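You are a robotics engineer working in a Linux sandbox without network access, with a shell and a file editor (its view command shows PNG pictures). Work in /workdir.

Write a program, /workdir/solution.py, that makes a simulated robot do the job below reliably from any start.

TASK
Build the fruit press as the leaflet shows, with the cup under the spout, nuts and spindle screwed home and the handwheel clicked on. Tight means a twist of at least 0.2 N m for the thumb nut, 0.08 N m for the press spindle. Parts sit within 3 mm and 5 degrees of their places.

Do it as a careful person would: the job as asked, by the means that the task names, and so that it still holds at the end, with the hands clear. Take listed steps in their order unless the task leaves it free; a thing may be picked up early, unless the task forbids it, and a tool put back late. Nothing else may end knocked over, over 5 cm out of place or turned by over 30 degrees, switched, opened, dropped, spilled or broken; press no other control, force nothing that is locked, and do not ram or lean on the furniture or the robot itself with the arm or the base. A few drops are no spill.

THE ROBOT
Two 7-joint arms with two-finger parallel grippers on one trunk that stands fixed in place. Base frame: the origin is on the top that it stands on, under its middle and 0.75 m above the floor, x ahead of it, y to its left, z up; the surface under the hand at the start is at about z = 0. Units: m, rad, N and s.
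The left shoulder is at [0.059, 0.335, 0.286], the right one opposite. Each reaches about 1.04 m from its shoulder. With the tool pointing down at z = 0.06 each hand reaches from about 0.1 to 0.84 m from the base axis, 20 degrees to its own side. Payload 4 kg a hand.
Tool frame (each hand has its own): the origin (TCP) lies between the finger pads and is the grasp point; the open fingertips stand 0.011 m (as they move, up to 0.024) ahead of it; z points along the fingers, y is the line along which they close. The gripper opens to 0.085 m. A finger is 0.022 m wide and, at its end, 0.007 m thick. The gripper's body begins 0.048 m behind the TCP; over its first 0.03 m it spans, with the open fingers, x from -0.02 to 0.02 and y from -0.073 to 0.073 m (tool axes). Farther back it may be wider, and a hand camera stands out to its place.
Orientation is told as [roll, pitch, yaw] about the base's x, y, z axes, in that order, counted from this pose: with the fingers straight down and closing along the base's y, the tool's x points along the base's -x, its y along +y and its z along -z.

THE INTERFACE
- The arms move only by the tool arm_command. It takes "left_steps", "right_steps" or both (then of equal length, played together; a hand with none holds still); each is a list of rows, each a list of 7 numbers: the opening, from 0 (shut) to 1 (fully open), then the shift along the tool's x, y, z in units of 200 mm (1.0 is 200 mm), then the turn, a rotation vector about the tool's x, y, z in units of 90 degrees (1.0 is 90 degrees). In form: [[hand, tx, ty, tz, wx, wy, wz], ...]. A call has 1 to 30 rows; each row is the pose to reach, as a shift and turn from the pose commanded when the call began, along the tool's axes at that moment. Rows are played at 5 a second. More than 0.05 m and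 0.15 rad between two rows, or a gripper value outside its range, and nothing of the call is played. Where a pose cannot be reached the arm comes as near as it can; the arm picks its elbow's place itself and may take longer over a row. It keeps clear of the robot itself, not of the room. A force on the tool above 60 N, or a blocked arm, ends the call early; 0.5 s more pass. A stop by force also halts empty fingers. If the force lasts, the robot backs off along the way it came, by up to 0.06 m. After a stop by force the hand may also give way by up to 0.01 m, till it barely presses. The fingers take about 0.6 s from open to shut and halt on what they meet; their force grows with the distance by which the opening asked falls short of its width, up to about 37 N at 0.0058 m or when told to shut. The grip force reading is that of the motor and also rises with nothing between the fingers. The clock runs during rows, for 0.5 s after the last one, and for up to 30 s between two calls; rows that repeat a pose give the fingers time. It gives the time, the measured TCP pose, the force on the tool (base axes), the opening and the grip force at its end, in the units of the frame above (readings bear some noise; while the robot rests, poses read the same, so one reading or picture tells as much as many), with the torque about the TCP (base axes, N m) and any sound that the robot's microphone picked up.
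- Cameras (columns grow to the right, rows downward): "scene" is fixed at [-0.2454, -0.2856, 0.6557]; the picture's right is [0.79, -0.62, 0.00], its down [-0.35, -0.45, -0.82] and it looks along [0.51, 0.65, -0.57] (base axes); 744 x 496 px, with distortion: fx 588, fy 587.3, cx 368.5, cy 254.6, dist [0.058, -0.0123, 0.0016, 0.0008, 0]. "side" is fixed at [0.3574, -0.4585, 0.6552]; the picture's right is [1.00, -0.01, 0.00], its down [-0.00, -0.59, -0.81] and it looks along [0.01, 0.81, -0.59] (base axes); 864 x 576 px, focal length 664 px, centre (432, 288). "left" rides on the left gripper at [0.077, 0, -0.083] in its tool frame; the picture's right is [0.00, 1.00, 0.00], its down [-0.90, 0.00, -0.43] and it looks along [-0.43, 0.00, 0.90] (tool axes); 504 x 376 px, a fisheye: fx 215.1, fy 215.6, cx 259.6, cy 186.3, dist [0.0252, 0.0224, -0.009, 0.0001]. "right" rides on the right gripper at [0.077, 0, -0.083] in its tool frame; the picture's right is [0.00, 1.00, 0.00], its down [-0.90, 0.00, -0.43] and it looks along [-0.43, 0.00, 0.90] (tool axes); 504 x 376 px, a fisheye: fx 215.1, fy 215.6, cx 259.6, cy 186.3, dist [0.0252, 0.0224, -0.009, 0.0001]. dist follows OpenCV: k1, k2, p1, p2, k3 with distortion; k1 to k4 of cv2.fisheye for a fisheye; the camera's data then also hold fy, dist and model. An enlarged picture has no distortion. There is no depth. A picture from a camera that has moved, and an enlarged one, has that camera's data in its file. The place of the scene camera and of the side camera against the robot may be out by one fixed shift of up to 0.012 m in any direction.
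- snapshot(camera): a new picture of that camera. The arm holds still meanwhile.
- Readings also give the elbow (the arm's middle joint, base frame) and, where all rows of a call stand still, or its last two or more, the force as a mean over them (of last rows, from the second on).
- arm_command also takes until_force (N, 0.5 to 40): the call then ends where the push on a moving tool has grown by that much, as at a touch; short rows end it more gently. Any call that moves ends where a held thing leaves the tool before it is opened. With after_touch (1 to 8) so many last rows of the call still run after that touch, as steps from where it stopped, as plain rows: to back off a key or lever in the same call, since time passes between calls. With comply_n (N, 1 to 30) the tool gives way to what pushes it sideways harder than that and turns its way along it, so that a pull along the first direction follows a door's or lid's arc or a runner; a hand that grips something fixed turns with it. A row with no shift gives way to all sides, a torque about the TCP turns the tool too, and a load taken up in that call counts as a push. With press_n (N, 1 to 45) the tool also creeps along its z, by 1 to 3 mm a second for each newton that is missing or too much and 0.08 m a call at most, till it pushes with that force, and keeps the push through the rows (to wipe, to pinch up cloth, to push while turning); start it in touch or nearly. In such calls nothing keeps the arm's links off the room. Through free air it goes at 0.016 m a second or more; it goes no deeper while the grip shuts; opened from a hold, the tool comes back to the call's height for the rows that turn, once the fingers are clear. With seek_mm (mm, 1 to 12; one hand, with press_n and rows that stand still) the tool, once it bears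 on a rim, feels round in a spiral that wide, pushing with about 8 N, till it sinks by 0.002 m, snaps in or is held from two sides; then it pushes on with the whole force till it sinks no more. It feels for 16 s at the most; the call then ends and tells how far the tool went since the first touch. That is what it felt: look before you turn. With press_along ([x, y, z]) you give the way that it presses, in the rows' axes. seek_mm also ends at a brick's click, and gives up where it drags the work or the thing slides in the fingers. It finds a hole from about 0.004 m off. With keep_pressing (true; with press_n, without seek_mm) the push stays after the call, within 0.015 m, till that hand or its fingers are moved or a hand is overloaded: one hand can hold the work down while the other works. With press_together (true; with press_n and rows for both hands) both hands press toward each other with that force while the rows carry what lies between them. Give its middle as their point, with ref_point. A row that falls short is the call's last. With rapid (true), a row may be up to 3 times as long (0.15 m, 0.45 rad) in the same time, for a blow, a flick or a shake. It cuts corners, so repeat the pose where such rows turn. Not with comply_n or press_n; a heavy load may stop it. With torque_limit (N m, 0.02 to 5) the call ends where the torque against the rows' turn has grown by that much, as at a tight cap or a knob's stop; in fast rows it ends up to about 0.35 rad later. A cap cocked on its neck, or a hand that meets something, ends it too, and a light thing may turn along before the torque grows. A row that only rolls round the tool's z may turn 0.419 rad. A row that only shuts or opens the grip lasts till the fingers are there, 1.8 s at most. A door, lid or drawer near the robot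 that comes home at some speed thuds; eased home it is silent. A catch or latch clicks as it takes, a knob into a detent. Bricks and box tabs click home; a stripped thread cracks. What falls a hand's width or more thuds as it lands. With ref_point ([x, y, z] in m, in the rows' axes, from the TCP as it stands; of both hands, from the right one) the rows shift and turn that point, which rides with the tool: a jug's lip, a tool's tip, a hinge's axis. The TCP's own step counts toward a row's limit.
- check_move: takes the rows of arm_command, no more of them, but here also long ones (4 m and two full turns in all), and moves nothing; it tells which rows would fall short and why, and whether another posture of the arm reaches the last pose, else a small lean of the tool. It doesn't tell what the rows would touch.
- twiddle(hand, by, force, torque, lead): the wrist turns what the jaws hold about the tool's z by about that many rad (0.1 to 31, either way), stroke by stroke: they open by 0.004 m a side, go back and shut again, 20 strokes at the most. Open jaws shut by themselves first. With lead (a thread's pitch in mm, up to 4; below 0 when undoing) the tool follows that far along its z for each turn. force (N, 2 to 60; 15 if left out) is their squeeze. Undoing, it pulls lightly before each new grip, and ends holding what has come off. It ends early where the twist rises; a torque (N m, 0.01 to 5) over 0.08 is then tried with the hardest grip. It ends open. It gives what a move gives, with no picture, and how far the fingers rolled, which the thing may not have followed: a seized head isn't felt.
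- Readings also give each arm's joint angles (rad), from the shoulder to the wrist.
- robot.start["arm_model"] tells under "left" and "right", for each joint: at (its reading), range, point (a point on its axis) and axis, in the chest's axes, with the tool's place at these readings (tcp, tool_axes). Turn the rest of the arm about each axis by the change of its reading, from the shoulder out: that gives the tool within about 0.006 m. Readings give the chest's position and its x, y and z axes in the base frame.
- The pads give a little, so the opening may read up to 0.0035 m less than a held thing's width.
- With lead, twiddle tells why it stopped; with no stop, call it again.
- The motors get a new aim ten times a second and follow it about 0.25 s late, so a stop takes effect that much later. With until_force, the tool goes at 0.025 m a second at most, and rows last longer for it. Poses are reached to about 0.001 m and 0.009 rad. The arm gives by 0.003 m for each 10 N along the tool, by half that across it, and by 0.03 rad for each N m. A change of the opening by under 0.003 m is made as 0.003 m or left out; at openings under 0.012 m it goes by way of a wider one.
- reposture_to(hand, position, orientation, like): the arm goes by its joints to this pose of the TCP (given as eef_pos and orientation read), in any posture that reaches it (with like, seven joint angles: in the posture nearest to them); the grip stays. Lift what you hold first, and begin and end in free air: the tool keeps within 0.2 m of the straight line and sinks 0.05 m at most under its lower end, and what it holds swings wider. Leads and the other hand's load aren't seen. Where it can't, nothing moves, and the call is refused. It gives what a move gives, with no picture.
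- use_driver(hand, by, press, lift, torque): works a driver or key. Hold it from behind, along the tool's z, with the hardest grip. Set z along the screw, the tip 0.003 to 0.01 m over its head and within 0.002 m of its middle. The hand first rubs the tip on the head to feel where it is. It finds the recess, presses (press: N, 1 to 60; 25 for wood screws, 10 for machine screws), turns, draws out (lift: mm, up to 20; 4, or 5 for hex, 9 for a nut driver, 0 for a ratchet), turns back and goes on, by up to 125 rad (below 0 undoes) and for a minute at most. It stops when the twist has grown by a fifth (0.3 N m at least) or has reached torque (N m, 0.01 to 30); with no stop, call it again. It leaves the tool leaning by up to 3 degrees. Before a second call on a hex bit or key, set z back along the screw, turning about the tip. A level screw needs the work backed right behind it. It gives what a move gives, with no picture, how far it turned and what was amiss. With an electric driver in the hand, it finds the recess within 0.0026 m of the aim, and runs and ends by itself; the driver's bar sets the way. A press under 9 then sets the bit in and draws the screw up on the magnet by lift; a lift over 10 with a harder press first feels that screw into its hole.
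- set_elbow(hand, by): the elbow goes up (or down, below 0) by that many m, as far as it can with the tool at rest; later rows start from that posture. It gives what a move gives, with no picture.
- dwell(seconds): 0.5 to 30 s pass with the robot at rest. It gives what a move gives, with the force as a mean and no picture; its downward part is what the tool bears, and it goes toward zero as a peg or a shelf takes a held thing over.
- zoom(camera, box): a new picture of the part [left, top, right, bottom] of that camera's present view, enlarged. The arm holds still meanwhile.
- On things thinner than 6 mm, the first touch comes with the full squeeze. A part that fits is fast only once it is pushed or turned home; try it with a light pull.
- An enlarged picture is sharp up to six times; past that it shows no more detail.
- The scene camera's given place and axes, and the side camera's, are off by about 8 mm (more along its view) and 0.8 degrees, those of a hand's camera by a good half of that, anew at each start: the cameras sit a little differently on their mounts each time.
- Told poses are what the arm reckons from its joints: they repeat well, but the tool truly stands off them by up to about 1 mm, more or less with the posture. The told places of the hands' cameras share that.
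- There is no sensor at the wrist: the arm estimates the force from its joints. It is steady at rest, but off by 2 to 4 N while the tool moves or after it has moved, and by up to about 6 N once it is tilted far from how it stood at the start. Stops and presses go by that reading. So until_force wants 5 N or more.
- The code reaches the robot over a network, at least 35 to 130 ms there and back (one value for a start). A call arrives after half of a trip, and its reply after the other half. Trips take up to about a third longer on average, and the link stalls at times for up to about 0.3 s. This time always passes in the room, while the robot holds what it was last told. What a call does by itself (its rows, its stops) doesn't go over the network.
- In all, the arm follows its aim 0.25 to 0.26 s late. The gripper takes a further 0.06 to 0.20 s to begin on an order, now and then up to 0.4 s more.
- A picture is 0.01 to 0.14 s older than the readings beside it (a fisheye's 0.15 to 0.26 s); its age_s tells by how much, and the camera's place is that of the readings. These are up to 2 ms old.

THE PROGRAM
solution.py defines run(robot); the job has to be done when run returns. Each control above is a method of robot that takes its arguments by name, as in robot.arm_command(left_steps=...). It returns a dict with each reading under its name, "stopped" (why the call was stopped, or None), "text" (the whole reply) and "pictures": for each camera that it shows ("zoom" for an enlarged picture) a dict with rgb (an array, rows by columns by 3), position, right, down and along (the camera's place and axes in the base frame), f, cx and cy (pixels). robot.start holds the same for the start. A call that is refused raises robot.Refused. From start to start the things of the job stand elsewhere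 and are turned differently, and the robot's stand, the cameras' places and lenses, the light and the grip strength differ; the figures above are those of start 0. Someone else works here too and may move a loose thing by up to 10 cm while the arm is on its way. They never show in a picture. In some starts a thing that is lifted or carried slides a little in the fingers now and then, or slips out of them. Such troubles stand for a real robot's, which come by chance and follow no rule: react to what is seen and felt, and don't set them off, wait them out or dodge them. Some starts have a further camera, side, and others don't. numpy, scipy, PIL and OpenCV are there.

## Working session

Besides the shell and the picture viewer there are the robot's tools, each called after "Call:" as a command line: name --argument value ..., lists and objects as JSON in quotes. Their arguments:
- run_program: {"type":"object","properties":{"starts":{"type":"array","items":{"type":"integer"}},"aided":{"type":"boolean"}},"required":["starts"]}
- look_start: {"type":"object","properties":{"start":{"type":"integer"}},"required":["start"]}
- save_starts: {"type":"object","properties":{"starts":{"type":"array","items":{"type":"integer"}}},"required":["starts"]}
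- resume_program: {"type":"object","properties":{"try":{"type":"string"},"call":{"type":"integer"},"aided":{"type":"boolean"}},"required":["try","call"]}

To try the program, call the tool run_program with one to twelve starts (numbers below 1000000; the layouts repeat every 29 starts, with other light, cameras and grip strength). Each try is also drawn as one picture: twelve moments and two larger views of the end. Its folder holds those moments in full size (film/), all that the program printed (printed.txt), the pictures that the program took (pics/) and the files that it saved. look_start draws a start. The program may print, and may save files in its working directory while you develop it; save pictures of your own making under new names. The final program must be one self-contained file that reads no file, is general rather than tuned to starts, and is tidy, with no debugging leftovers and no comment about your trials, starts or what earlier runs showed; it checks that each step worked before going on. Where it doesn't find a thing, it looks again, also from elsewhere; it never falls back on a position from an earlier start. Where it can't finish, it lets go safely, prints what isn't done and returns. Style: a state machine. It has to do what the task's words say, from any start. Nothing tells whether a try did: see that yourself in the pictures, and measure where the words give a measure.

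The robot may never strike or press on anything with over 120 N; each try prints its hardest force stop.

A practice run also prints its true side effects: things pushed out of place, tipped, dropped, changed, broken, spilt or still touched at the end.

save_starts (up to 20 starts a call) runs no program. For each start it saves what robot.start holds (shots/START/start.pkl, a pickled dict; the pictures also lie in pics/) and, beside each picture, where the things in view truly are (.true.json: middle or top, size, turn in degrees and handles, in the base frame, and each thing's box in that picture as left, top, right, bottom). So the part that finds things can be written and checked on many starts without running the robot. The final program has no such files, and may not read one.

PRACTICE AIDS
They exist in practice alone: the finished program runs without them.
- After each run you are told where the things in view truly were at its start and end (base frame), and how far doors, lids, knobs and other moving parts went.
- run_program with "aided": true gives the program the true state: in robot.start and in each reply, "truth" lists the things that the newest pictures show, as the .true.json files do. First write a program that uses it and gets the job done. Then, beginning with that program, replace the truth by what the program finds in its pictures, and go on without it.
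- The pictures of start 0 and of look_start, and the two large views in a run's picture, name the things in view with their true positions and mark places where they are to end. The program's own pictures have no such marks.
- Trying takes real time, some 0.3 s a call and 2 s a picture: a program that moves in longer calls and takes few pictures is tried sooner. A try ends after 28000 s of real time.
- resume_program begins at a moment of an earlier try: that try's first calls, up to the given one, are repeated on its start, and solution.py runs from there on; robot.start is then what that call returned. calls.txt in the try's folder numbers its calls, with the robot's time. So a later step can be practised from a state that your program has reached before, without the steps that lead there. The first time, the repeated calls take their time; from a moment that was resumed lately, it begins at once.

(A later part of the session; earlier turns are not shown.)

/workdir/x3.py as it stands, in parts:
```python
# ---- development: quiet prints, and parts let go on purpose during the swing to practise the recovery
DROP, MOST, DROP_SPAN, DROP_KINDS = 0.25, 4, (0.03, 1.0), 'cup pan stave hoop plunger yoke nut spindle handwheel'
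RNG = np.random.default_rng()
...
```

```bash
cd /workdir; cat src/i_builder.py src_run.py
```

```text
# -------------------------------------------------------------------------------- state machine

LOOKOUTS = [("left", 440, 100), ("left", 255, 290), ("left", 440, 500), ("left", 255, 700), ("right", 255, -80), ("right", 440, -300), ("right", 255, -520)]
INVENTORY = [STAND, PAN, FULL_RACK, *[STAVE] * 6, YOKE, HOOP, PLUNGER, HOLDER, CUP, WHEEL, NUT, NUT, SPINDLE]
ATTEMPTS, SEARCHES, SETBACKS = 14, 4, 40


class State(Enum):
    SURVEY = auto()
    CALIBRATE = auto()
    TAKE_STOCK = auto()
    CHOOSE = auto()
    REVIEW = auto()
    SEARCH = auto()
    APPROACH = auto()
    GRIP = auto()
    CARRY = auto()
    SEAT = auto()
    PUT_DOWN = auto()
    CHECK = auto()
    SCREW = auto()
    PRESS = auto()
    RECOVER = auto()
    FINISH = auto()


class Builder:
    """The state machine: each state is the method of its name, which returns the next state."""

    def __init__(self, robot):
        self.robot, self.table, self.steps = robot, Table(), leaflet_steps()
        self.hands = {side: Hand(robot, side) for side in SHOULDERS}
        self.hand, self.parked = self.hands["left"], set()
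        self.scans, self.doubts = [], []
        self.surveyed = self.clicked = False
        self.setbacks = self.searches = self.reviews = 0
        self.stand = self.step = self.part = self.transfer = self.place = self.hold = self.first_hold = None

    def run(self):
        state = State.SURVEY
        while state:
            try:
                state = getattr(self, state.name.lower())()
            except (Setback, self.robot.Refused) as setback:
                print(f"{state.name.lower()}: {setback}")
                self.setbacks += 1
                if state is State.FINISH:
                    break
                if isinstance(setback, Slipped):
                    self.hand.held_width, self.part.pose = None, self.hand.tool @ self.hold
                    self.table.lose(self.part)
                state = State.RECOVER if self.setbacks < SETBACKS else State.FINISH
        undone = [step.name for step in self.steps if not step.done]
        print("Not done: " + ", ".join(undone) if undone else "The fruit press is built.")

    # Moving

    def space(self):
        held = [self.part] if self.hand.held_width else []
        return Space(self.table.heights(without=held), self.table.corner, {side: hand.joints for side, hand in self.hands.items()})

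    def skin(self):
        skin = hand_skin(self.hand.gap)
        return np.r_[skin, apply(self.hold, self.part.kind.shape.skin)] if self.hand.held_width else skin

    def travel(self, joints):
        """Takes the working arm to a posture; returns whether there is a clear way."""
        hand = self.hand
        route = next(self.space().routes(hand.side, hand.joints, joints, self.skin()), None)
        if route is None:
            return False
        self.parked.discard(hand.side)
        rise, postures = route
        if rise:
            hand.move(raised(hand.aim, rise), settle=0)
        for station in postures:
            start = hand.joints
            pieces = int((abs(station - start) / (0.9, 0.9, 0.9, 0.9, 0.9, 0.9, 2.5)).max()) + 1
            for piece in range(1, pieces + 1):
                hand.swing(start + (station - start) * piece / pieces)
        if abs(postures[-1] - joints).max() > 0.01:
            hand.move(forward(hand.side, joints)[2])
        return True

    def reach(self, tool):
        """Takes the working hand to a pose; returns whether it has room there and on the way."""
        found = self.space().reach(self.hand.side, tool, self.skin())
        return bool(found) and found[1] > -3 and self.travel(found[0])

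    def go(self, tool):
        if not self.reach(tool):
            raise Setback("the hand has no room where it is to go")

    def park(self, side):
        if side not in self.parked:
            self.hand = self.hands[side]
            if not self.travel(PARKED):
                raise Setback("there is no clear way for the arm")
            self.parked.add(side)

    def use(self, side):
        """Works with one hand from now on, with the other arm out of its way."""
        self.park("right" if side == "left" else "left")
        self.hand = self.hands[side]
        return self.hand

    def bring(self, tools, sides, opening):
        """Brings a hand, opened as asked, to whichever of some poses with their costs is easiest; returns whether it could.

        tools gives the poses for an arm.
        """
        space, options = self.space(), []
        space.postures = dict.fromkeys(SHOULDERS, PARKED)
        for side in sides:
            for cost, tool in tools(side):
                found = space.reach(side, tool, hand_skin(opening))
                if found and found[1] > 3:
                    options.append((cost + strain(found[0]) - min(found[1], 20) + 2 * (side != self.hand.side), side, found[0]))
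        for _, side, joints in sorted(options, key=lambda option: option[0])[:2]:
            self.use(side).set_opening(opening)
            if self.travel(joints):
                return True
        return False

    def face(self, point, yaw, distance, sides, opening=FULL_OPENING):
        """Points a hand's camera at a point from one side; returns whether it could."""
        tools = []
        for pitch in (0, -12, 12, 24):
            camera = pointing(yaw, pitch) @ CAMERA_MOUNT
            tools.append((abs(pitch) / 6, shift(*point) @ frame(axes=camera[:3, :3]) @ shift(z=-distance) @ inv(CAMERA_MOUNT)))
        return self.bring(lambda side: tools, sides, opening)

    # Seeing

    def scan(self):
        """Pictures the whole table from above."""
        self.scans = []
        for side, x, y in LOOKOUTS:
            camera = pointing(180, (440 - x) / 20) @ CAMERA_MOUNT
            camera[:3, 3] = x, y, 650 - x / 4
            if y < self.table.corner[1] - 110:
                self.use(side).set_opening(FULL_OPENING)
                if self.reach(camera @ inv(CAMERA_MOUNT)):
                    self.scans.append(self.hand.look_about())
                    if not self.surveyed:
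                        self.table.find_walls(self.scans[-1])

    def discover(self, thing, rests):
        """Looks for a lost thing in the scans; returns whether it is there."""
        table = self.table
        if not table.adopt(thing, [match for views in self.scans for match in table.search_table(thing, rests, views, (340, views[0].eye[1]), 420)]):
            return False
        if thing.kind is FULL_RACK:
            thing.kind = RACK
            for stave, slot in zip([other for other in table.lost if other.kind is STAVE], RACK_SLOTS):
                table.put(stave, thing.pose @ slot, thing)
        return True

    def measure(self, thing, doubt, reaches, view=None, **options):
        """Looks at a thing and corrects its pose; returns whether it is there."""
        view = view or self.hand.look(thing.middle, thing.kind.shape.radius + reaches[0] + 10)
        merit, pose = self.table.match(thing, [view], doubt, reaches, **options)
        if merit > CONVINCING:
            self.table.move(thing, pose)
        return merit > CONVINCING

    def measure_held(self):
        """Sees how the part sits in the fingers, where it can only slide and turn between the pads."""
        tool, part = self.hand.tool, self.part
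        for _ in range(3):
            view = self.hand.look(apply(tool @ self.hold, part.kind.shape.centre), part.kind.shape.radius + 14)
            part.pose = tool @ self.first_hold
            self.measure(part, IN_HAND, COARSE[1:], view, plane=tool @ turn("x", 90))
            self.hold = inv(tool) @ part.pose
            if part.is_at(tool @ self.first_hold, 2.5, 3):
                break
            self.first_hold = self.hold

    def measure_base(self):
        """Looks at where the step's part is to go; returns whether its base is there."""
        if self.hand.held_width:
            self.part.pose = self.hand.tool @ self.hold
        place = (self.base.pose @ self.step.place)[:3, 3]
        view = self.hand.look(np.r_[place[:2], (place[2] + self.base.pose[2, 3]) / 2 + 10], self.step.focus)
        return self.measure(self.base, STEADY, FINE, view)

    def doubt(self, point):
        """Has a place looked at from all sides before the work goes on."""
        if all(norm(point[:2] - other[:2]) > 70 for other in self.doubts):
            self.doubts.append(np.r_[point[:2], 90 if norm(point[:2] - self.stand.middle[:2]) < 120 else 25])
        return State.CHOOSE

    # Keeping track

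    @property
    def base(self):
        """What the present step's part goes on."""
        return next((step.part for step in self.steps if step.kind is self.step.base), self.stand)

    @property
    def goal(self):
        """Where the held part is to come to rest."""
        return self.base.pose @ self.place if self.transfer.final else self.transfer.goal

    def loose_parts(self):
        placed = [step.part for step in self.steps]
        return [thing for thing in self.table.things if thing.kind.pinches and thing not in placed]

    def next_step(self):
        """The first step that is not done, after taking back those whose part has left its place."""
        for step in self.steps:
            if step.part and not step.part.on:
                step.part, step.done = None, False
        return next((step for step in self.steps if not step.done), None)

    def complete(self, how):
        step = self.step
        step.done, step.part.pose = True, self.base.pose @ step.place
        print(f"{step.name}: {how}")
        following = self.next_step()
        return self.doubt(self.stand.middle) if following is None or following.kind in (HOOP, YOKE) else State.CHOOSE

    def errands(self, goal):
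        """What may be moved for the present step, the most wanted first: parts with their goal, or with None to put them aside."""
        step, loose = self.step, self.loose_parts()
        placed = [other for other in self.steps if other.part]
        on_top = [other.part for other in placed if other.kind is placed[-1].kind and not other.perch]
        if placed and placed[-1].kind is not step.kind and self.steps.index(placed[-1]) > self.steps.index(step):
            return [(part, None) for part in on_top]
        strays = [part for part in loose if not part.on and part.bottom > 6 and norm((part.middle - self.stand.middle)[:2]) < 130]
        wanted = sorted(strays, key=lambda part: -part.middle[2]) or sorted(
            (part for part in loose if part.kind is step.kind), key=lambda part: (bool(part.on), norm(part.middle - goal[:3, 3])))
        if not wanted:
            return []

        def gap(part):
            points = [wanted[0].middle, goal[:3, 3]] if part in on_top and part.kind is step.kind else [wanted[0].middle]
            return min(norm((part.middle - point)[:2]) for point in points) - part.kind.shape.radius

        in_the_way = sorted((part for part in loose + on_top if part not in wanted and gap(part) < 70), key=gap)
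        return [(part, goal if part.kind is step.kind else None) for part in wanted] + [(part, None) for part in in_the_way]

    # The states

    def survey(self):
        table = self.table
        table.things, table.lost = [], [Thing(kind, shift()) for kind in INVENTORY]
        self.stand = table.lost[0]
        for hand in self.hands.values():
            hand.lens.error = np.zeros(6)
        if not self.setbacks:
            table.find_walls([self.hand.look(apply(self.hand.tool @ CAMERA_MOUNT, (0, 0, 100)), 110)])
        self.scan()
        table.find_leaflets(sum(self.scans, []))
        if not self.discover(self.stand, STAND.rests):
            raise Setback("the stand is not to be seen")
        table.map_clutter(sum(self.scans, []))
        return State.CALIBRATE

    def calibrate(self):
        stand = self.stand
        for side in ("right", "left"):
            hand, views, finger_views = self.use(side), [], []
            for yaw, distance, opening in ((60, 330, 85), (140, 410, 50), (220, 330, 20), (300, 410, 85)):
                if self.face(apply(stand.pose, (15, 0, 60)), bearing(side, stand.pose) + yaw + 25 * self.setbacks, distance, [side], opening):
                    views.append(hand.look(stand.middle, 150))
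                hand.set_opening(opening)
                finger_views.append(hand.look(apply(hand.tool, (11, 0, 0)), opening / 2 + 22))
            for _ in range(2):
                pose = calibrate(hand.lens, finger_views, STAND.shape, stand.pose, views)
                if len(views) > 1:
                    _, pose = self.table.match(Thing(STAND, pose), views, LEVEL, FINE, lookalikes=True)
                    stand.pose = flat(*pose[:2, 3], yaw_of(pose))
            if any(judge(STAND, stand.pose, [view], STEADY, FINE, [])[0] < CONVINCING for view in views):
                self.table.refuted.append(stand)
                raise Setback("the stand is not where it seemed")
        return State.TAKE_STOCK

    def take_stock(self):
        table = self.table
        table.things = [self.stand]
        table.find_leaflets(sum(self.scans, []))
        for thing in table.lost[:]:
            if thing.kind is not STAVE:
                self.discover(thing, thing.kind.rests[:1])
        table.map_clutter(sum(self.scans, []))
        self.surveyed = True
        return State.CHOOSE

    def choose(self):
        if self.doubts:
            return State.REVIEW
        if not any(thing.kind.pinches for thing in self.table.lost):
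            self.searches = 0
        elif self.searches < SEARCHES:
            return State.SEARCH
        step = self.step = self.next_step()
        if step is None or step.attempts > ATTEMPTS:
            return State.FINISH
        place = self.base.pose @ step.place
        step.part = step.part or next((part for part in self.loose_parts() if part.kind is step.kind and part.sits_at(place, step.perch)), None)
        step.attempts += 1
        if step.part:
            step.part.on = self.base
            return State.SCREW if step.lead else State.PRESS if step.perch else self.complete("in place")
        for part, goal in self.errands(raised(place, step.perch)):
            self.transfer = Planner(self.table, part, step.failures).best(part.pose, goal)
            if self.transfer:
                self.part, part.pose, self.place = part, self.transfer.source, inv(self.base.pose) @ self.transfer.goal
                return State.APPROACH
        raise Setback(f"no hand can take the {step.kind.name} to its place")

    def review(self):
        point, views = self.doubts.pop(0), []
        self.reviews += 1
        for yaw in 47 * self.reviews + np.array([0, 120, 240]):
            if any(self.face(point, yaw + change, 400, SHOULDERS) for change in (0, 35, -35)):
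                views.append(self.hand.look(point, 190))
        if views:
            self.table.review(views)
            for thing in self.table.lost[:]:
                if thing.kind.pinches:
                    self.table.find(thing, views, point, 210)
        return State.CHOOSE

    def search(self):
        """Looks for the lost parts all over the table, and every other time about the things that hide most."""
        print("looking for the " + ", the ".join(thing.kind.name for thing in self.table.lost))
        self.searches += 1
        if self.searches % 2:
            self.scan()
            for thing in self.table.lost[:]:
                if thing in self.table.lost:
                    self.discover(thing, thing.kind.rests)
        else:
            for thing in [self.stand, *self.table.all(RACK), *(thing for thing in self.table.lost if thing.middle[0] > 50)]:
                self.doubt(thing.middle)
        return State.CHOOSE

    def approach(self):
        hand, part = self.use(self.transfer.side), self.part
        hand.set_opening(self.transfer.pinch.opening)
        ready = part.pose @ self.transfer.grip @ shift(z=-Planner.BACK_OFF)
        self.go(raised(ready, max(25, 125 - ready[2, 3])))
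        if not self.measure(part, LEVEL, COARSE, lookalikes=True):
            raise Setback(f"the {part.kind.name} is not where it was")
        return State.GRIP if part.is_at(self.transfer.source, 6, 8) else State.CHOOSE

    def grip(self):
        hand, part, pinch, grip = self.hand, self.part, self.transfer.pinch, self.transfer.grip
        ready = grip @ shift(z=-Planner.BACK_OFF)
        hand.home_in(part.pose @ ready)
        if not self.measure(part, LEVEL, FINE):
            raise Setback(f"the {part.kind.name} is not where it was")
        if not part.is_at(self.transfer.source, 8, 10):
            hand.rise(50)
            return State.CHOOSE
        hand.home_in(part.pose @ ready)
        hand.feel(hand.aim @ shift(z=Planner.BACK_OFF))
        if norm(hand.tool[:3, 3] - (part.pose @ grip)[:3, 3]) > 4:
            raise Setback(f"the fingers met something on their way round the {part.kind.name}")
        hand.set_opening(0)
        if not hand.holds(pinch.width):
            hand.set_opening(pinch.opening)
            raise Setback(f"the fingers did not close on the {part.kind.name}")
        hand.held_width, part.on = hand.gap, None
        self.hold = self.first_hold = twist(untwist(inv(hand.tool) @ part.pose @ grip) * (1, 0, 1, 0, 1, 0)) @ inv(grip)
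        beside = ndimage.maximum_filter(self.table.heights(without=[part]), 3)[cells_of(apply(part.pose, part.kind.shape.skin))]
        if hand.feel(raised(hand.aim, np.clip(beside.max() - part.bottom + 12, 35, 90)), force=25):
            part.pose = hand.tool @ self.hold
            hand.set_opening(pinch.opening)
            raise Setback(f"the {part.kind.name} is caught")
        return State.CARRY

    def carry(self):
        self.measure_held()
        self.go(raised(self.goal, self.step.hover - self.step.perch + 30 if self.transfer.final else 25) @ inv(self.hold))
        return State.SEAT if self.transfer.final else State.PUT_DOWN

    def seat(self):
        hand, step = self.hand, self.step
        hover = step.hover - step.perch

        def shortfall():
            return (hand.tool @ self.hold)[2, 3] - self.goal[2, 3] - step.drop

        if not self.measure_base():
            raise Setback(f"the {step.base.name} is not where it was")
        for attempt in range(3):
            self.measure_held()
            hand.home_in(raised(self.goal, hover) @ inv(self.hold))
            self.measure_base()
            self.measure_held()
            hand.home_in(raised(self.goal, hover) @ inv(self.hold))
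            hand.feel(raised(hand.aim, (step.drop or -3) - hover), force=8, pace=3)
            if 4 < shortfall() < (hover if attempt else hover - 14):
                hand.play([hand.aim] * 4, press_n=9, seek_mm=4, press_along=(-hand.aim[2, :3]).tolist())
            if shortfall() < 4:
                self.part.pose = raised(hand.tool @ self.hold, -step.drop - shortfall())
                return State.CHECK
            hand.rise(hover - step.drop - shortfall() + 5)
        raise Setback(f"the {step.name} does not go into its place")

    def put_down(self):
        hand = self.hand
        self.measure_held()
        if not hand.feel(raised(self.goal, 12) @ inv(self.hold)):
            hand.feel(raised(hand.aim, -17), force=6, pace=2.5)
        self.part.pose = self.goal
        return State.CHECK

    def check(self):
        hand, part, final = self.hand, self.part, self.transfer.final
        hand.set_opening(self.transfer.pinch.opening)
        hand.rise(45)
        if self.measure(part, SEATED if final else LEVEL, COARSE) and (not final or part.sits_at(self.goal)):
            return State.CHOOSE
        return self.doubt(part.middle)

    def screw(self):
        step, part = self.step, self.step.part
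        pinch = part.kind.pinches[0]
        height = pinch.grip(0, pinch.reach)[2, 3]

        def over(side, lift=0.0):
            """The tool at the end of a stroke."""
            return shift(*part.middle[:2], part.bottom + height + lift) @ pointing(bearing(side, part.pose) + 90)

        if not self.bring(lambda side: [(0, over(side, 45))], SHOULDERS, pinch.opening):
            raise Setback(f"no hand reaches the {step.name}")
        hand, side = self.hand, self.hand.side
        self.measure_base()
        if not self.measure(part, SEATED, FINE):
            raise Setback(f"the {step.name} is not where it was")
        hand.home_in(over(side, 22))
        self.measure(part, SEATED, FINE)
        hand.home_in(over(side))
        tight = False
        for _ in range(int(2 * step.perch / step.lead) + 8):
            hand.play([over(side) @ turn("z", roll) for roll in (*np.linspace(0, -180, 9), -180)])
            stopped = hand.call("twiddle", hand=side, by=np.pi, lead=step.lead, torque=step.torque)
            hand.opening, tight = hand.gap, stopped and "twist" in hand.reply["stopped"]
            self.measure(part, (0.3, 0.3, 3, 0.3, 0.3, 0.1), FINE)
            if stopped:
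                break
        hand.rise(45)
        self.measure_base()
        if not (self.measure(part, LOOSE, FINE) and tight and part.sits_at(self.base.pose @ step.place)):
            raise Setback(f"the {step.name} is not home and tight")
        return self.complete("screwed home")

    def press(self):
        step, part = self.step, self.step.part
        cap = apply(part.pose, (0, 0, 18 + fingertip(0)))
        if not self.bring(lambda side: [(0, shift(*cap) @ shift(z=35) @ pointing(yaw)) for yaw in range(0, 360, 30)], SHOULDERS, 0):
            raise Setback(f"no hand reaches the {step.name}")
        hand = self.hand
        hand.home_in(frame(cap + (0, 0, 8), hand.aim[:3, :3]))
        hand.feel(raised(hand.aim, -14), force=8, pace=3)
        hand.play([hand.aim] * 12, press_n=min(27 + 3 * step.attempts, 45))
        self.clicked |= bool(hand.reply.get("heard"))
        hand.rise(40)
        hand.set_opening(FULL_OPENING)
        self.measure_base()
        place = self.base.pose @ step.place
        if not (self.measure(part, LOOSE, FINE) and part.sits_at(place) and (self.clicked or part.is_at(place, 1.2, 5))):
            raise Setback(f"the {step.name} has not clicked on")
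        return self.complete("clicked on")

    def recover(self):
        """Backs off, puts a held part aside, and has the place of the setback looked at."""
        hand = self.hand
        if hand.tool[2, 3] < 300:
            hand.rise(40)
        if not self.surveyed:
            return State.SURVEY
        self.doubt(hand.tool[:3, 3] if hand.held_width or not self.part else self.part.middle)
        if self.transfer:
            self.step.failures.append(self.transfer)
        if not hand.held_width:
            return State.CHOOSE
        spot = Planner(self.table, self.part).aside(self.transfer, self.hold, hand.tool[:3, 3])
        self.transfer = replace(self.transfer, goal=self.transfer.source if spot is None else spot, final=False)
        return State.CARRY

    def finish(self):
        hand = self.hand
        if hand.held_width:
            hand.feel(raised(hand.aim, -hand.tool[2, 3]), force=6)
            hand.set_opening(self.transfer.pinch.opening)
            hand.rise(50)
        for side in (hand.side, *SHOULDERS):
            self.park(side)
        return None

def run(robot):
    Builder(robot).run()
```

```bash
cd /workdir; sed -i 's/^DROP, MOST, DROP_SPAN, DROP_KINDS = 0.25/DROP, MOST, DROP_SPAN, DROP_KINDS = 0.0/' x3.py; python3 build.py x2.py x3.py; python3 -c "import solution"; cat dev/sum.sh dev/lg.sh dev/rv.py dev/ed.py; df -h . | tail -1; du -sh runs; ls runs | tail -12
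```

```text
1993 lines
#!/bin/bash
# sum.sh RUNPREFIX : anomalies per start
for d in /workdir/runs/$1*; do echo "== $(basename $d) $(grep END $d/log.txt | cut -c1-24)"; 
awk '/ plan /{k=$5" "($6~/^[0-9]$/?$6:""); n[k]++; if(n[k]>1||/RELAY/) printf "%s plan %s#%d%s; ",$1,k,n[k],(/RELAY/?" RELAY":"")}
/EXC|REFUSED|FAIL|SEEK|INJECT|Error/{s=$0; gsub(/ +/," ",s); sub(/ c[0-9]+ cpu[0-9]+\]/,"",s); sub(/ d \[.*/,"",s); printf "%s; ",substr(s,1,90)}
/ (measure|held|base) .* OK 0\.[56]/{printf "%s %s %s %s; ",$4,$5,$6,$8}' $d/log.txt | cut -c1-${2:-900}; echo; done
#!/bin/bash
# lg.sh RUN pattern [before] [after] [count]
grep -m ${5:-1} -B ${3:-10} -A ${4:-5} -E "$2" /workdir/runs/*$1/log.txt | sed -E 's/ cpu[0-9]+\]/]/; s/ +/ /g; s/-0\. /0 /g; s/ 0\. / 0 /g; s/stop arm_command stopped in //; s/the force on the tool changed by as much as was asked.*heard/TOUCH/' | cut -c1-190
"""helpers for looking at logged runs"""
import sys,pickle,glob,os; sys.path.insert(0,'/workdir'); sys.path.insert(0,'/workdir/dev')
from core import *
from mont import mont
np.set_printoptions(precision=2,suppress=True,linewidth=200)
K={k.name:k for k in (STAND,LEAFLET,RACK,HOLDER,CUP,PAN,STAVE,HOOP,PLUNGER,YOKE,NUT,SPINDLE,WHEEL)}
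def folder(r): return r if os.path.isdir(r) else sorted(glob.glob(f'/workdir/runs/*{r}'))[-1]
def show(T): return np.r_[T[:3,3],np.degrees(Rotation.from_matrix(T[:3,:3]).as_euler('xyz'))]
class Run:
    def __init__(s,r):
        s.dir=folder(r); s.raw={}
        with open(s.dir+'/views.pkl','rb') as f:
            while True:
                try: d=pickle.load(f); s.raw[d['n']]=d
                except EOFError: break
        s.tables={int(os.path.basename(f)[5:-4]):pickle.load(open(f,'rb')) for f in glob.glob(s.dir+'/table*.pkl')}
        t=s.tables[min(s.tables)]; s.L={h:Lens(t['lens'][h]) for h in t['lens']}
        for h in s.L: s.L[h].error=t['err'][h]
    def view(s,n):
        d=s.raw[n]; v=View.__new__(View); v.tool,v.gap,v.focal,v.middle,v.lens=d['tool'],d['gap'],d['focal'],d['middle'],s.L[d['side']]; v.rgb=cv2.imdecode(d['png'],1); v.side=d['side']; return v
    def table(s,n=None):
        t=s.tables[max([k for k in s.tables if n is None or k<=n] or [min(s.tables)])] if n else s.tables[min(s.tables)]
        st=s.raw[n]['state'] if n else t; tb=Table(); tb.things=[Thing(K[k],p) for k,p in st['things']]; tb.corner=t['corner']; tb.lost=[Thing(K[k],p) for k,p in st.get('lost',[])]; [setattr(a,'on',tb.things[i]) for a,i in zip(tb.things,st.get('on',[])) if i is not None]; tb.clutter=t['clutter'].astype(np.float32); return tb
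PAL=np.uint8([dict(wood=(120,170,210),oak=(30,80,150),grey=(160,160,160),green=(40,140,40),red=(0,0,220),brass=(0,220,220),blue=(220,60,0))[t[0]] for t in TINTS])
def tintpic(v): return PAL[v.tints]
def bgr(v): return np.ascontiguousarray(v.rgb[...,::-1])
def draw(v,items,others=(),reach=1):
    im=bgr(v).copy()
    for shape,pose in items:
        oth=[o for o in [*others,*items,v.gripper] if o[1] is not pose]
        m=Matches(v,shape,pose,reach,oth); ok=m.agreeing(pose)
        for u,k in zip(v.project(apply(pose,m.points)),ok): cv2.circle(im,tuple(int(a) for a in np.round(u*16)),14,(0,255,0) if k else (255,0,255),-1,cv2.LINE_AA,4)
    return im
if __name__=='__main__':
    # rv.py RUN n n n ... : logged overlays (or raw views); prefix t for tints
    R=Run(sys.argv[1]); ims=[]
    for a in sys.argv[2:]:
        n=int(a.lstrip('tr')); f=f'{R.dir}/v{n:03d}.jpg'
        ims.append(tintpic(R.view(n)) if a[0]=='t' else cv2.imread(f) if os.path.exists(f) and a[0]!='r' else bgr(R.view(n)))
    mont(ims,'/workdir/tmp/m.png',min(len(ims),3 if len(ims)<10 else 4),None if len(ims)<10 else 378,sys.argv[2:])
def mappic(tb):
    h=height_map([t.body for t in tb.things]); c=tb.clutter
    im=np.zeros((*MAP_SIZE,3),np.uint8); im[...,1]=np.where(h>0,70+h*.7,0).clip(0,255); im[...,2]=np.where(c>0,70+c,0).clip(0,255); im[...,0]=(c>200)*200
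    r,q=cells_of(tb.corner); im[r]=255; im[:,q]=255
    return im[::-1,::-1][20:370,30:780].copy()
def edit(p,*pairs):
    p='/workdir/'+p; s=open(p).read()
    for old,new in pairs:
        if isinstance(old,tuple):
            a=s.index(old[0]); b=s.index(old[1],a) if old[1] else len(s); s=s[:a]+new+s[b:]
        else:
            assert s.count(old)==1,(p,old,s.count(old)); s=s.replace(old,new)
    open(p,'w').write(s)
/dev/vda        252G  3.5G   78G   5% /
1.8G	runs
027_start2
027_start3
027_start34
027_start9
028_start1
028_start10
028_start11
028_start4
028_start5
028_start6
028_start7
028_start8
```

Call:
run_program --starts '[5,11,12]'

```text
start 5: the program ran to its end; ended at 4578 s after 2375 calls; force stops 0; side effects: none; picture: runs/029_start5/film.png
truly, at the start (base frame, m): press stand middle [0.407, 0.072, 0.101], turned -87.0 degrees; juice cup middle [0.194, 0.294, 0.02], turned -131.0 degrees; juice pan middle [0.447, 0.364, 0.012], turned 140.0 degrees; oak stave middle [0.262, -0.158, 0.047], turned -95.0 degrees; oak stave middle [0.256, -0.23, 0.047], turned -95.0 degrees; oak stave middle [0.302, -0.162, 0.047], turned -95.0 degrees; oak stave middle [0.296, -0.233, 0.047], turned -95.0 degrees; oak stave middle [0.342, -0.165, 0.047], turned -95.0 degrees; oak stave middle [0.336, -0.237, 0.047], turned -95.0 degrees; basket hoop middle [0.158, 0.15, 0.008], turned -81.0 degrees; press plunger middle [0.447, -0.131, 0.039], turned -91.0 degrees; press yoke middle [0.154, -0.106, 0.01], turned -109.0 degrees; thumb nut middle [0.164, 0.04, 0.008], turned -141.0 degrees; thumb nut middle [0.269, 0.036, 0.008], turned 114.0 degrees; press spindle middle [0.493, -0.244, 0.014], turned -35.0 degrees; handwheel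 middle [0.56, -0.362, 0.009], turned 116.0 degrees
truly, at the end (base frame, m): press stand middle [0.407, 0.072, 0.101], turned -87.0 degrees; juice cup middle [0.34, 0.07, 0.033], turned 168.0 degrees; juice pan middle [0.426, 0.074, 0.072], turned -89.0 degrees; oak stave middle [0.448, -0.124, 0.035], turned 120.0 degrees; oak stave middle [0.44, 0.034, 0.099], turned -179.0 degrees; oak stave middle [0.473, 0.055, 0.099], turned 61.0 degrees; oak stave middle [0.473, 0.095, 0.099], turned -59.0 degrees; oak stave middle [0.438, 0.114, 0.099], turned 1.0 degrees; oak stave middle [0.404, 0.094, 0.099], turned -120.0 degrees; basket hoop middle [0.243, 0.197, 0.008], turned -120.0 degrees; press plunger middle [0.423, 0.284, 0.039], turned -25.0 degrees; press yoke middle [0.228, -0.105, 0.015], turned -94.0 degrees; thumb nut middle [0.164, 0.04, 0.008], turned -141.0 degrees; thumb nut middle [0.269, 0.036, 0.008], turned 114.0 degrees; press spindle middle [0.493, -0.244, 0.014], turned -35.0 degrees; handwheel middle [0.56, -0.362, 0.009], turned 116.0 degrees
Not done: stave 2, stave 5, hoop, plunger, yoke, thumb nut 1, thumb nut 2, spindle, handwheel

start 11: the program ran to its end; ended at 3425 s after 1412 calls; force stops 0; side effects: none; picture: runs/029_start11/film.png
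truly, at the start (base frame, m): press stand middle [0.38, 0.405, 0.101], turned -89.0 degrees; juice cup middle [0.391, 0.812, 0.02], turned -44.0 degrees; juice pan middle [0.388, 0.622, 0.012], turned -91.0 degrees; oak stave middle [0.249, 0.21, 0.047], turned -98.0 degrees; oak stave middle [0.239, 0.139, 0.047], turned -98.0 degrees; oak stave middle [0.289, 0.204, 0.047], turned -98.0 degrees; oak stave middle [0.278, 0.133, 0.047], turned -98.0 degrees; oak stave middle [0.329, 0.199, 0.047], turned -98.0 degrees; oak stave middle [0.318, 0.127, 0.047], turned -98.0 degrees; basket hoop middle [0.123, 0.655, 0.008], turned -40.0 degrees; press plunger middle [0.409, 0.244, 0.039], turned -96.0 degrees; press yoke middle [0.235, 0.452, 0.01], turned -85.0 degrees; thumb nut middle [0.168, 0.402, 0.008], turned -83.0 degrees; thumb nut middle [0.268, 0.587, 0.008], turned -112.0 degrees; press spindle middle [0.584, 0.117, 0.014], turned -136.0 degrees; handwheel middle [0.505, 0.189, 0.009], turned -90.0 degrees
truly, at the end (base frame, m): press stand middle [0.38, 0.405, 0.101], turned -89.0 degrees; juice cup middle [0.314, 0.404, 0.033], turned -73.0 degrees; juice pan middle [0.398, 0.406, 0.072], turned -88.0 degrees; oak stave middle [0.445, 0.388, 0.099], turned 62.0 degrees; oak stave middle [0.375, 0.424, 0.099], turned 62.0 degrees; oak stave middle [0.409, 0.447, 0.099], turned 2.0 degrees; oak stave middle [0.376, 0.385, 0.099], turned -58.0 degrees; oak stave middle [0.412, 0.367, 0.099], turned 2.0 degrees; oak stave middle [0.444, 0.428, 0.099], turned -58.0 degrees; basket hoop middle [0.41, 0.407, 0.129], turned -28.0 degrees; press plunger middle [0.411, 0.407, 0.115], turned -50.0 degrees; press yoke middle [0.411, 0.405, 0.176], turned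 -89.0 degrees; thumb nut middle [0.412, 0.322, 0.19], turned -68.0 degrees; thumb nut middle [0.409, 0.488, 0.19], turned -150.0 degrees; press spindle middle [0.411, 0.405, 0.187], turned -167.0 degrees; handwheel middle [0.411, 0.405, 0.211], turned 16.0 degrees
Not done: stave 1, stave 2, stave 3, stave 4, stave 5, stave 6

start 12: the program ran to its end; ended at 3521 s after 1199 calls; force stops 0; side effects: none; picture: runs/029_start12/film.png
truly, at the start (base frame, m): press stand middle [0.34, 0.014, 0.101], turned -4.0 degrees; juice cup middle [0.143, 0.099, 0.02], turned 91.0 degrees; juice pan middle [0.407, 0.209, 0.012], turned -85.0 degrees; oak stave middle [0.215, -0.16, 0.047], turned -94.0 degrees; oak stave middle [0.21, -0.232, 0.047], turned -94.0 degrees; oak stave middle [0.255, -0.163, 0.047], turned -94.0 degrees; oak stave middle [0.25, -0.235, 0.047], turned -94.0 degrees; oak stave middle [0.295, -0.165, 0.047], turned -94.0 degrees; oak stave middle [0.29, -0.237, 0.047], turned -94.0 degrees; basket hoop middle [0.2, 0.252, 0.008], turned -177.0 degrees; press plunger middle [0.424, -0.172, 0.039], turned -170.0 degrees; press yoke middle [0.12, -0.065, 0.01], turned -102.0 degrees; thumb nut middle [0.282, 0.376, 0.008], turned -44.0 degrees; thumb nut middle [0.352, -0.323, 0.008], turned -173.0 degrees; press spindle middle [0.237, -0.311, 0.014], turned -175.0 degrees; handwheel middle [0.567, -0.36, 0.009], turned -120.0 degrees
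truly, at the end (base frame, m): press stand middle [0.34, 0.013, 0.101], turned -4.0 degrees; juice cup middle [0.335, -0.052, 0.033], turned 80.0 degrees; juice pan middle [0.341, 0.03, 0.072], turned -4.0 degrees; oak stave middle [0.364, 0.076, 0.099], turned -34.0 degrees; oak stave middle [0.321, 0.01, 0.099], turned -34.0 degrees; oak stave middle [0.302, 0.046, 0.099], turned -94.0 degrees; oak stave middle [0.36, 0.008, 0.099], turned 26.0 degrees; oak stave middle [0.382, 0.04, 0.099], turned -94.0 degrees; oak stave middle [0.325, 0.078, 0.099], turned 26.0 degrees; basket hoop middle [0.343, 0.043, 0.129], turned 116.0 degrees; press plunger middle [0.344, 0.042, 0.115], turned -159.0 degrees; press yoke middle [0.341, 0.044, 0.176], turned -4.0 degrees; thumb nut middle [0.425, 0.038, 0.19], turned -99.0 degrees; thumb nut middle [0.259, 0.049, 0.19], turned 166.0 degrees; press spindle middle [0.341, 0.044, 0.187], turned -117.0 degrees; handwheel middle [0.341, 0.044, 0.211], turned -63.0 degrees
Not done: stave 1, stave 2, stave 3, stave 4, stave 5, stave 6
```

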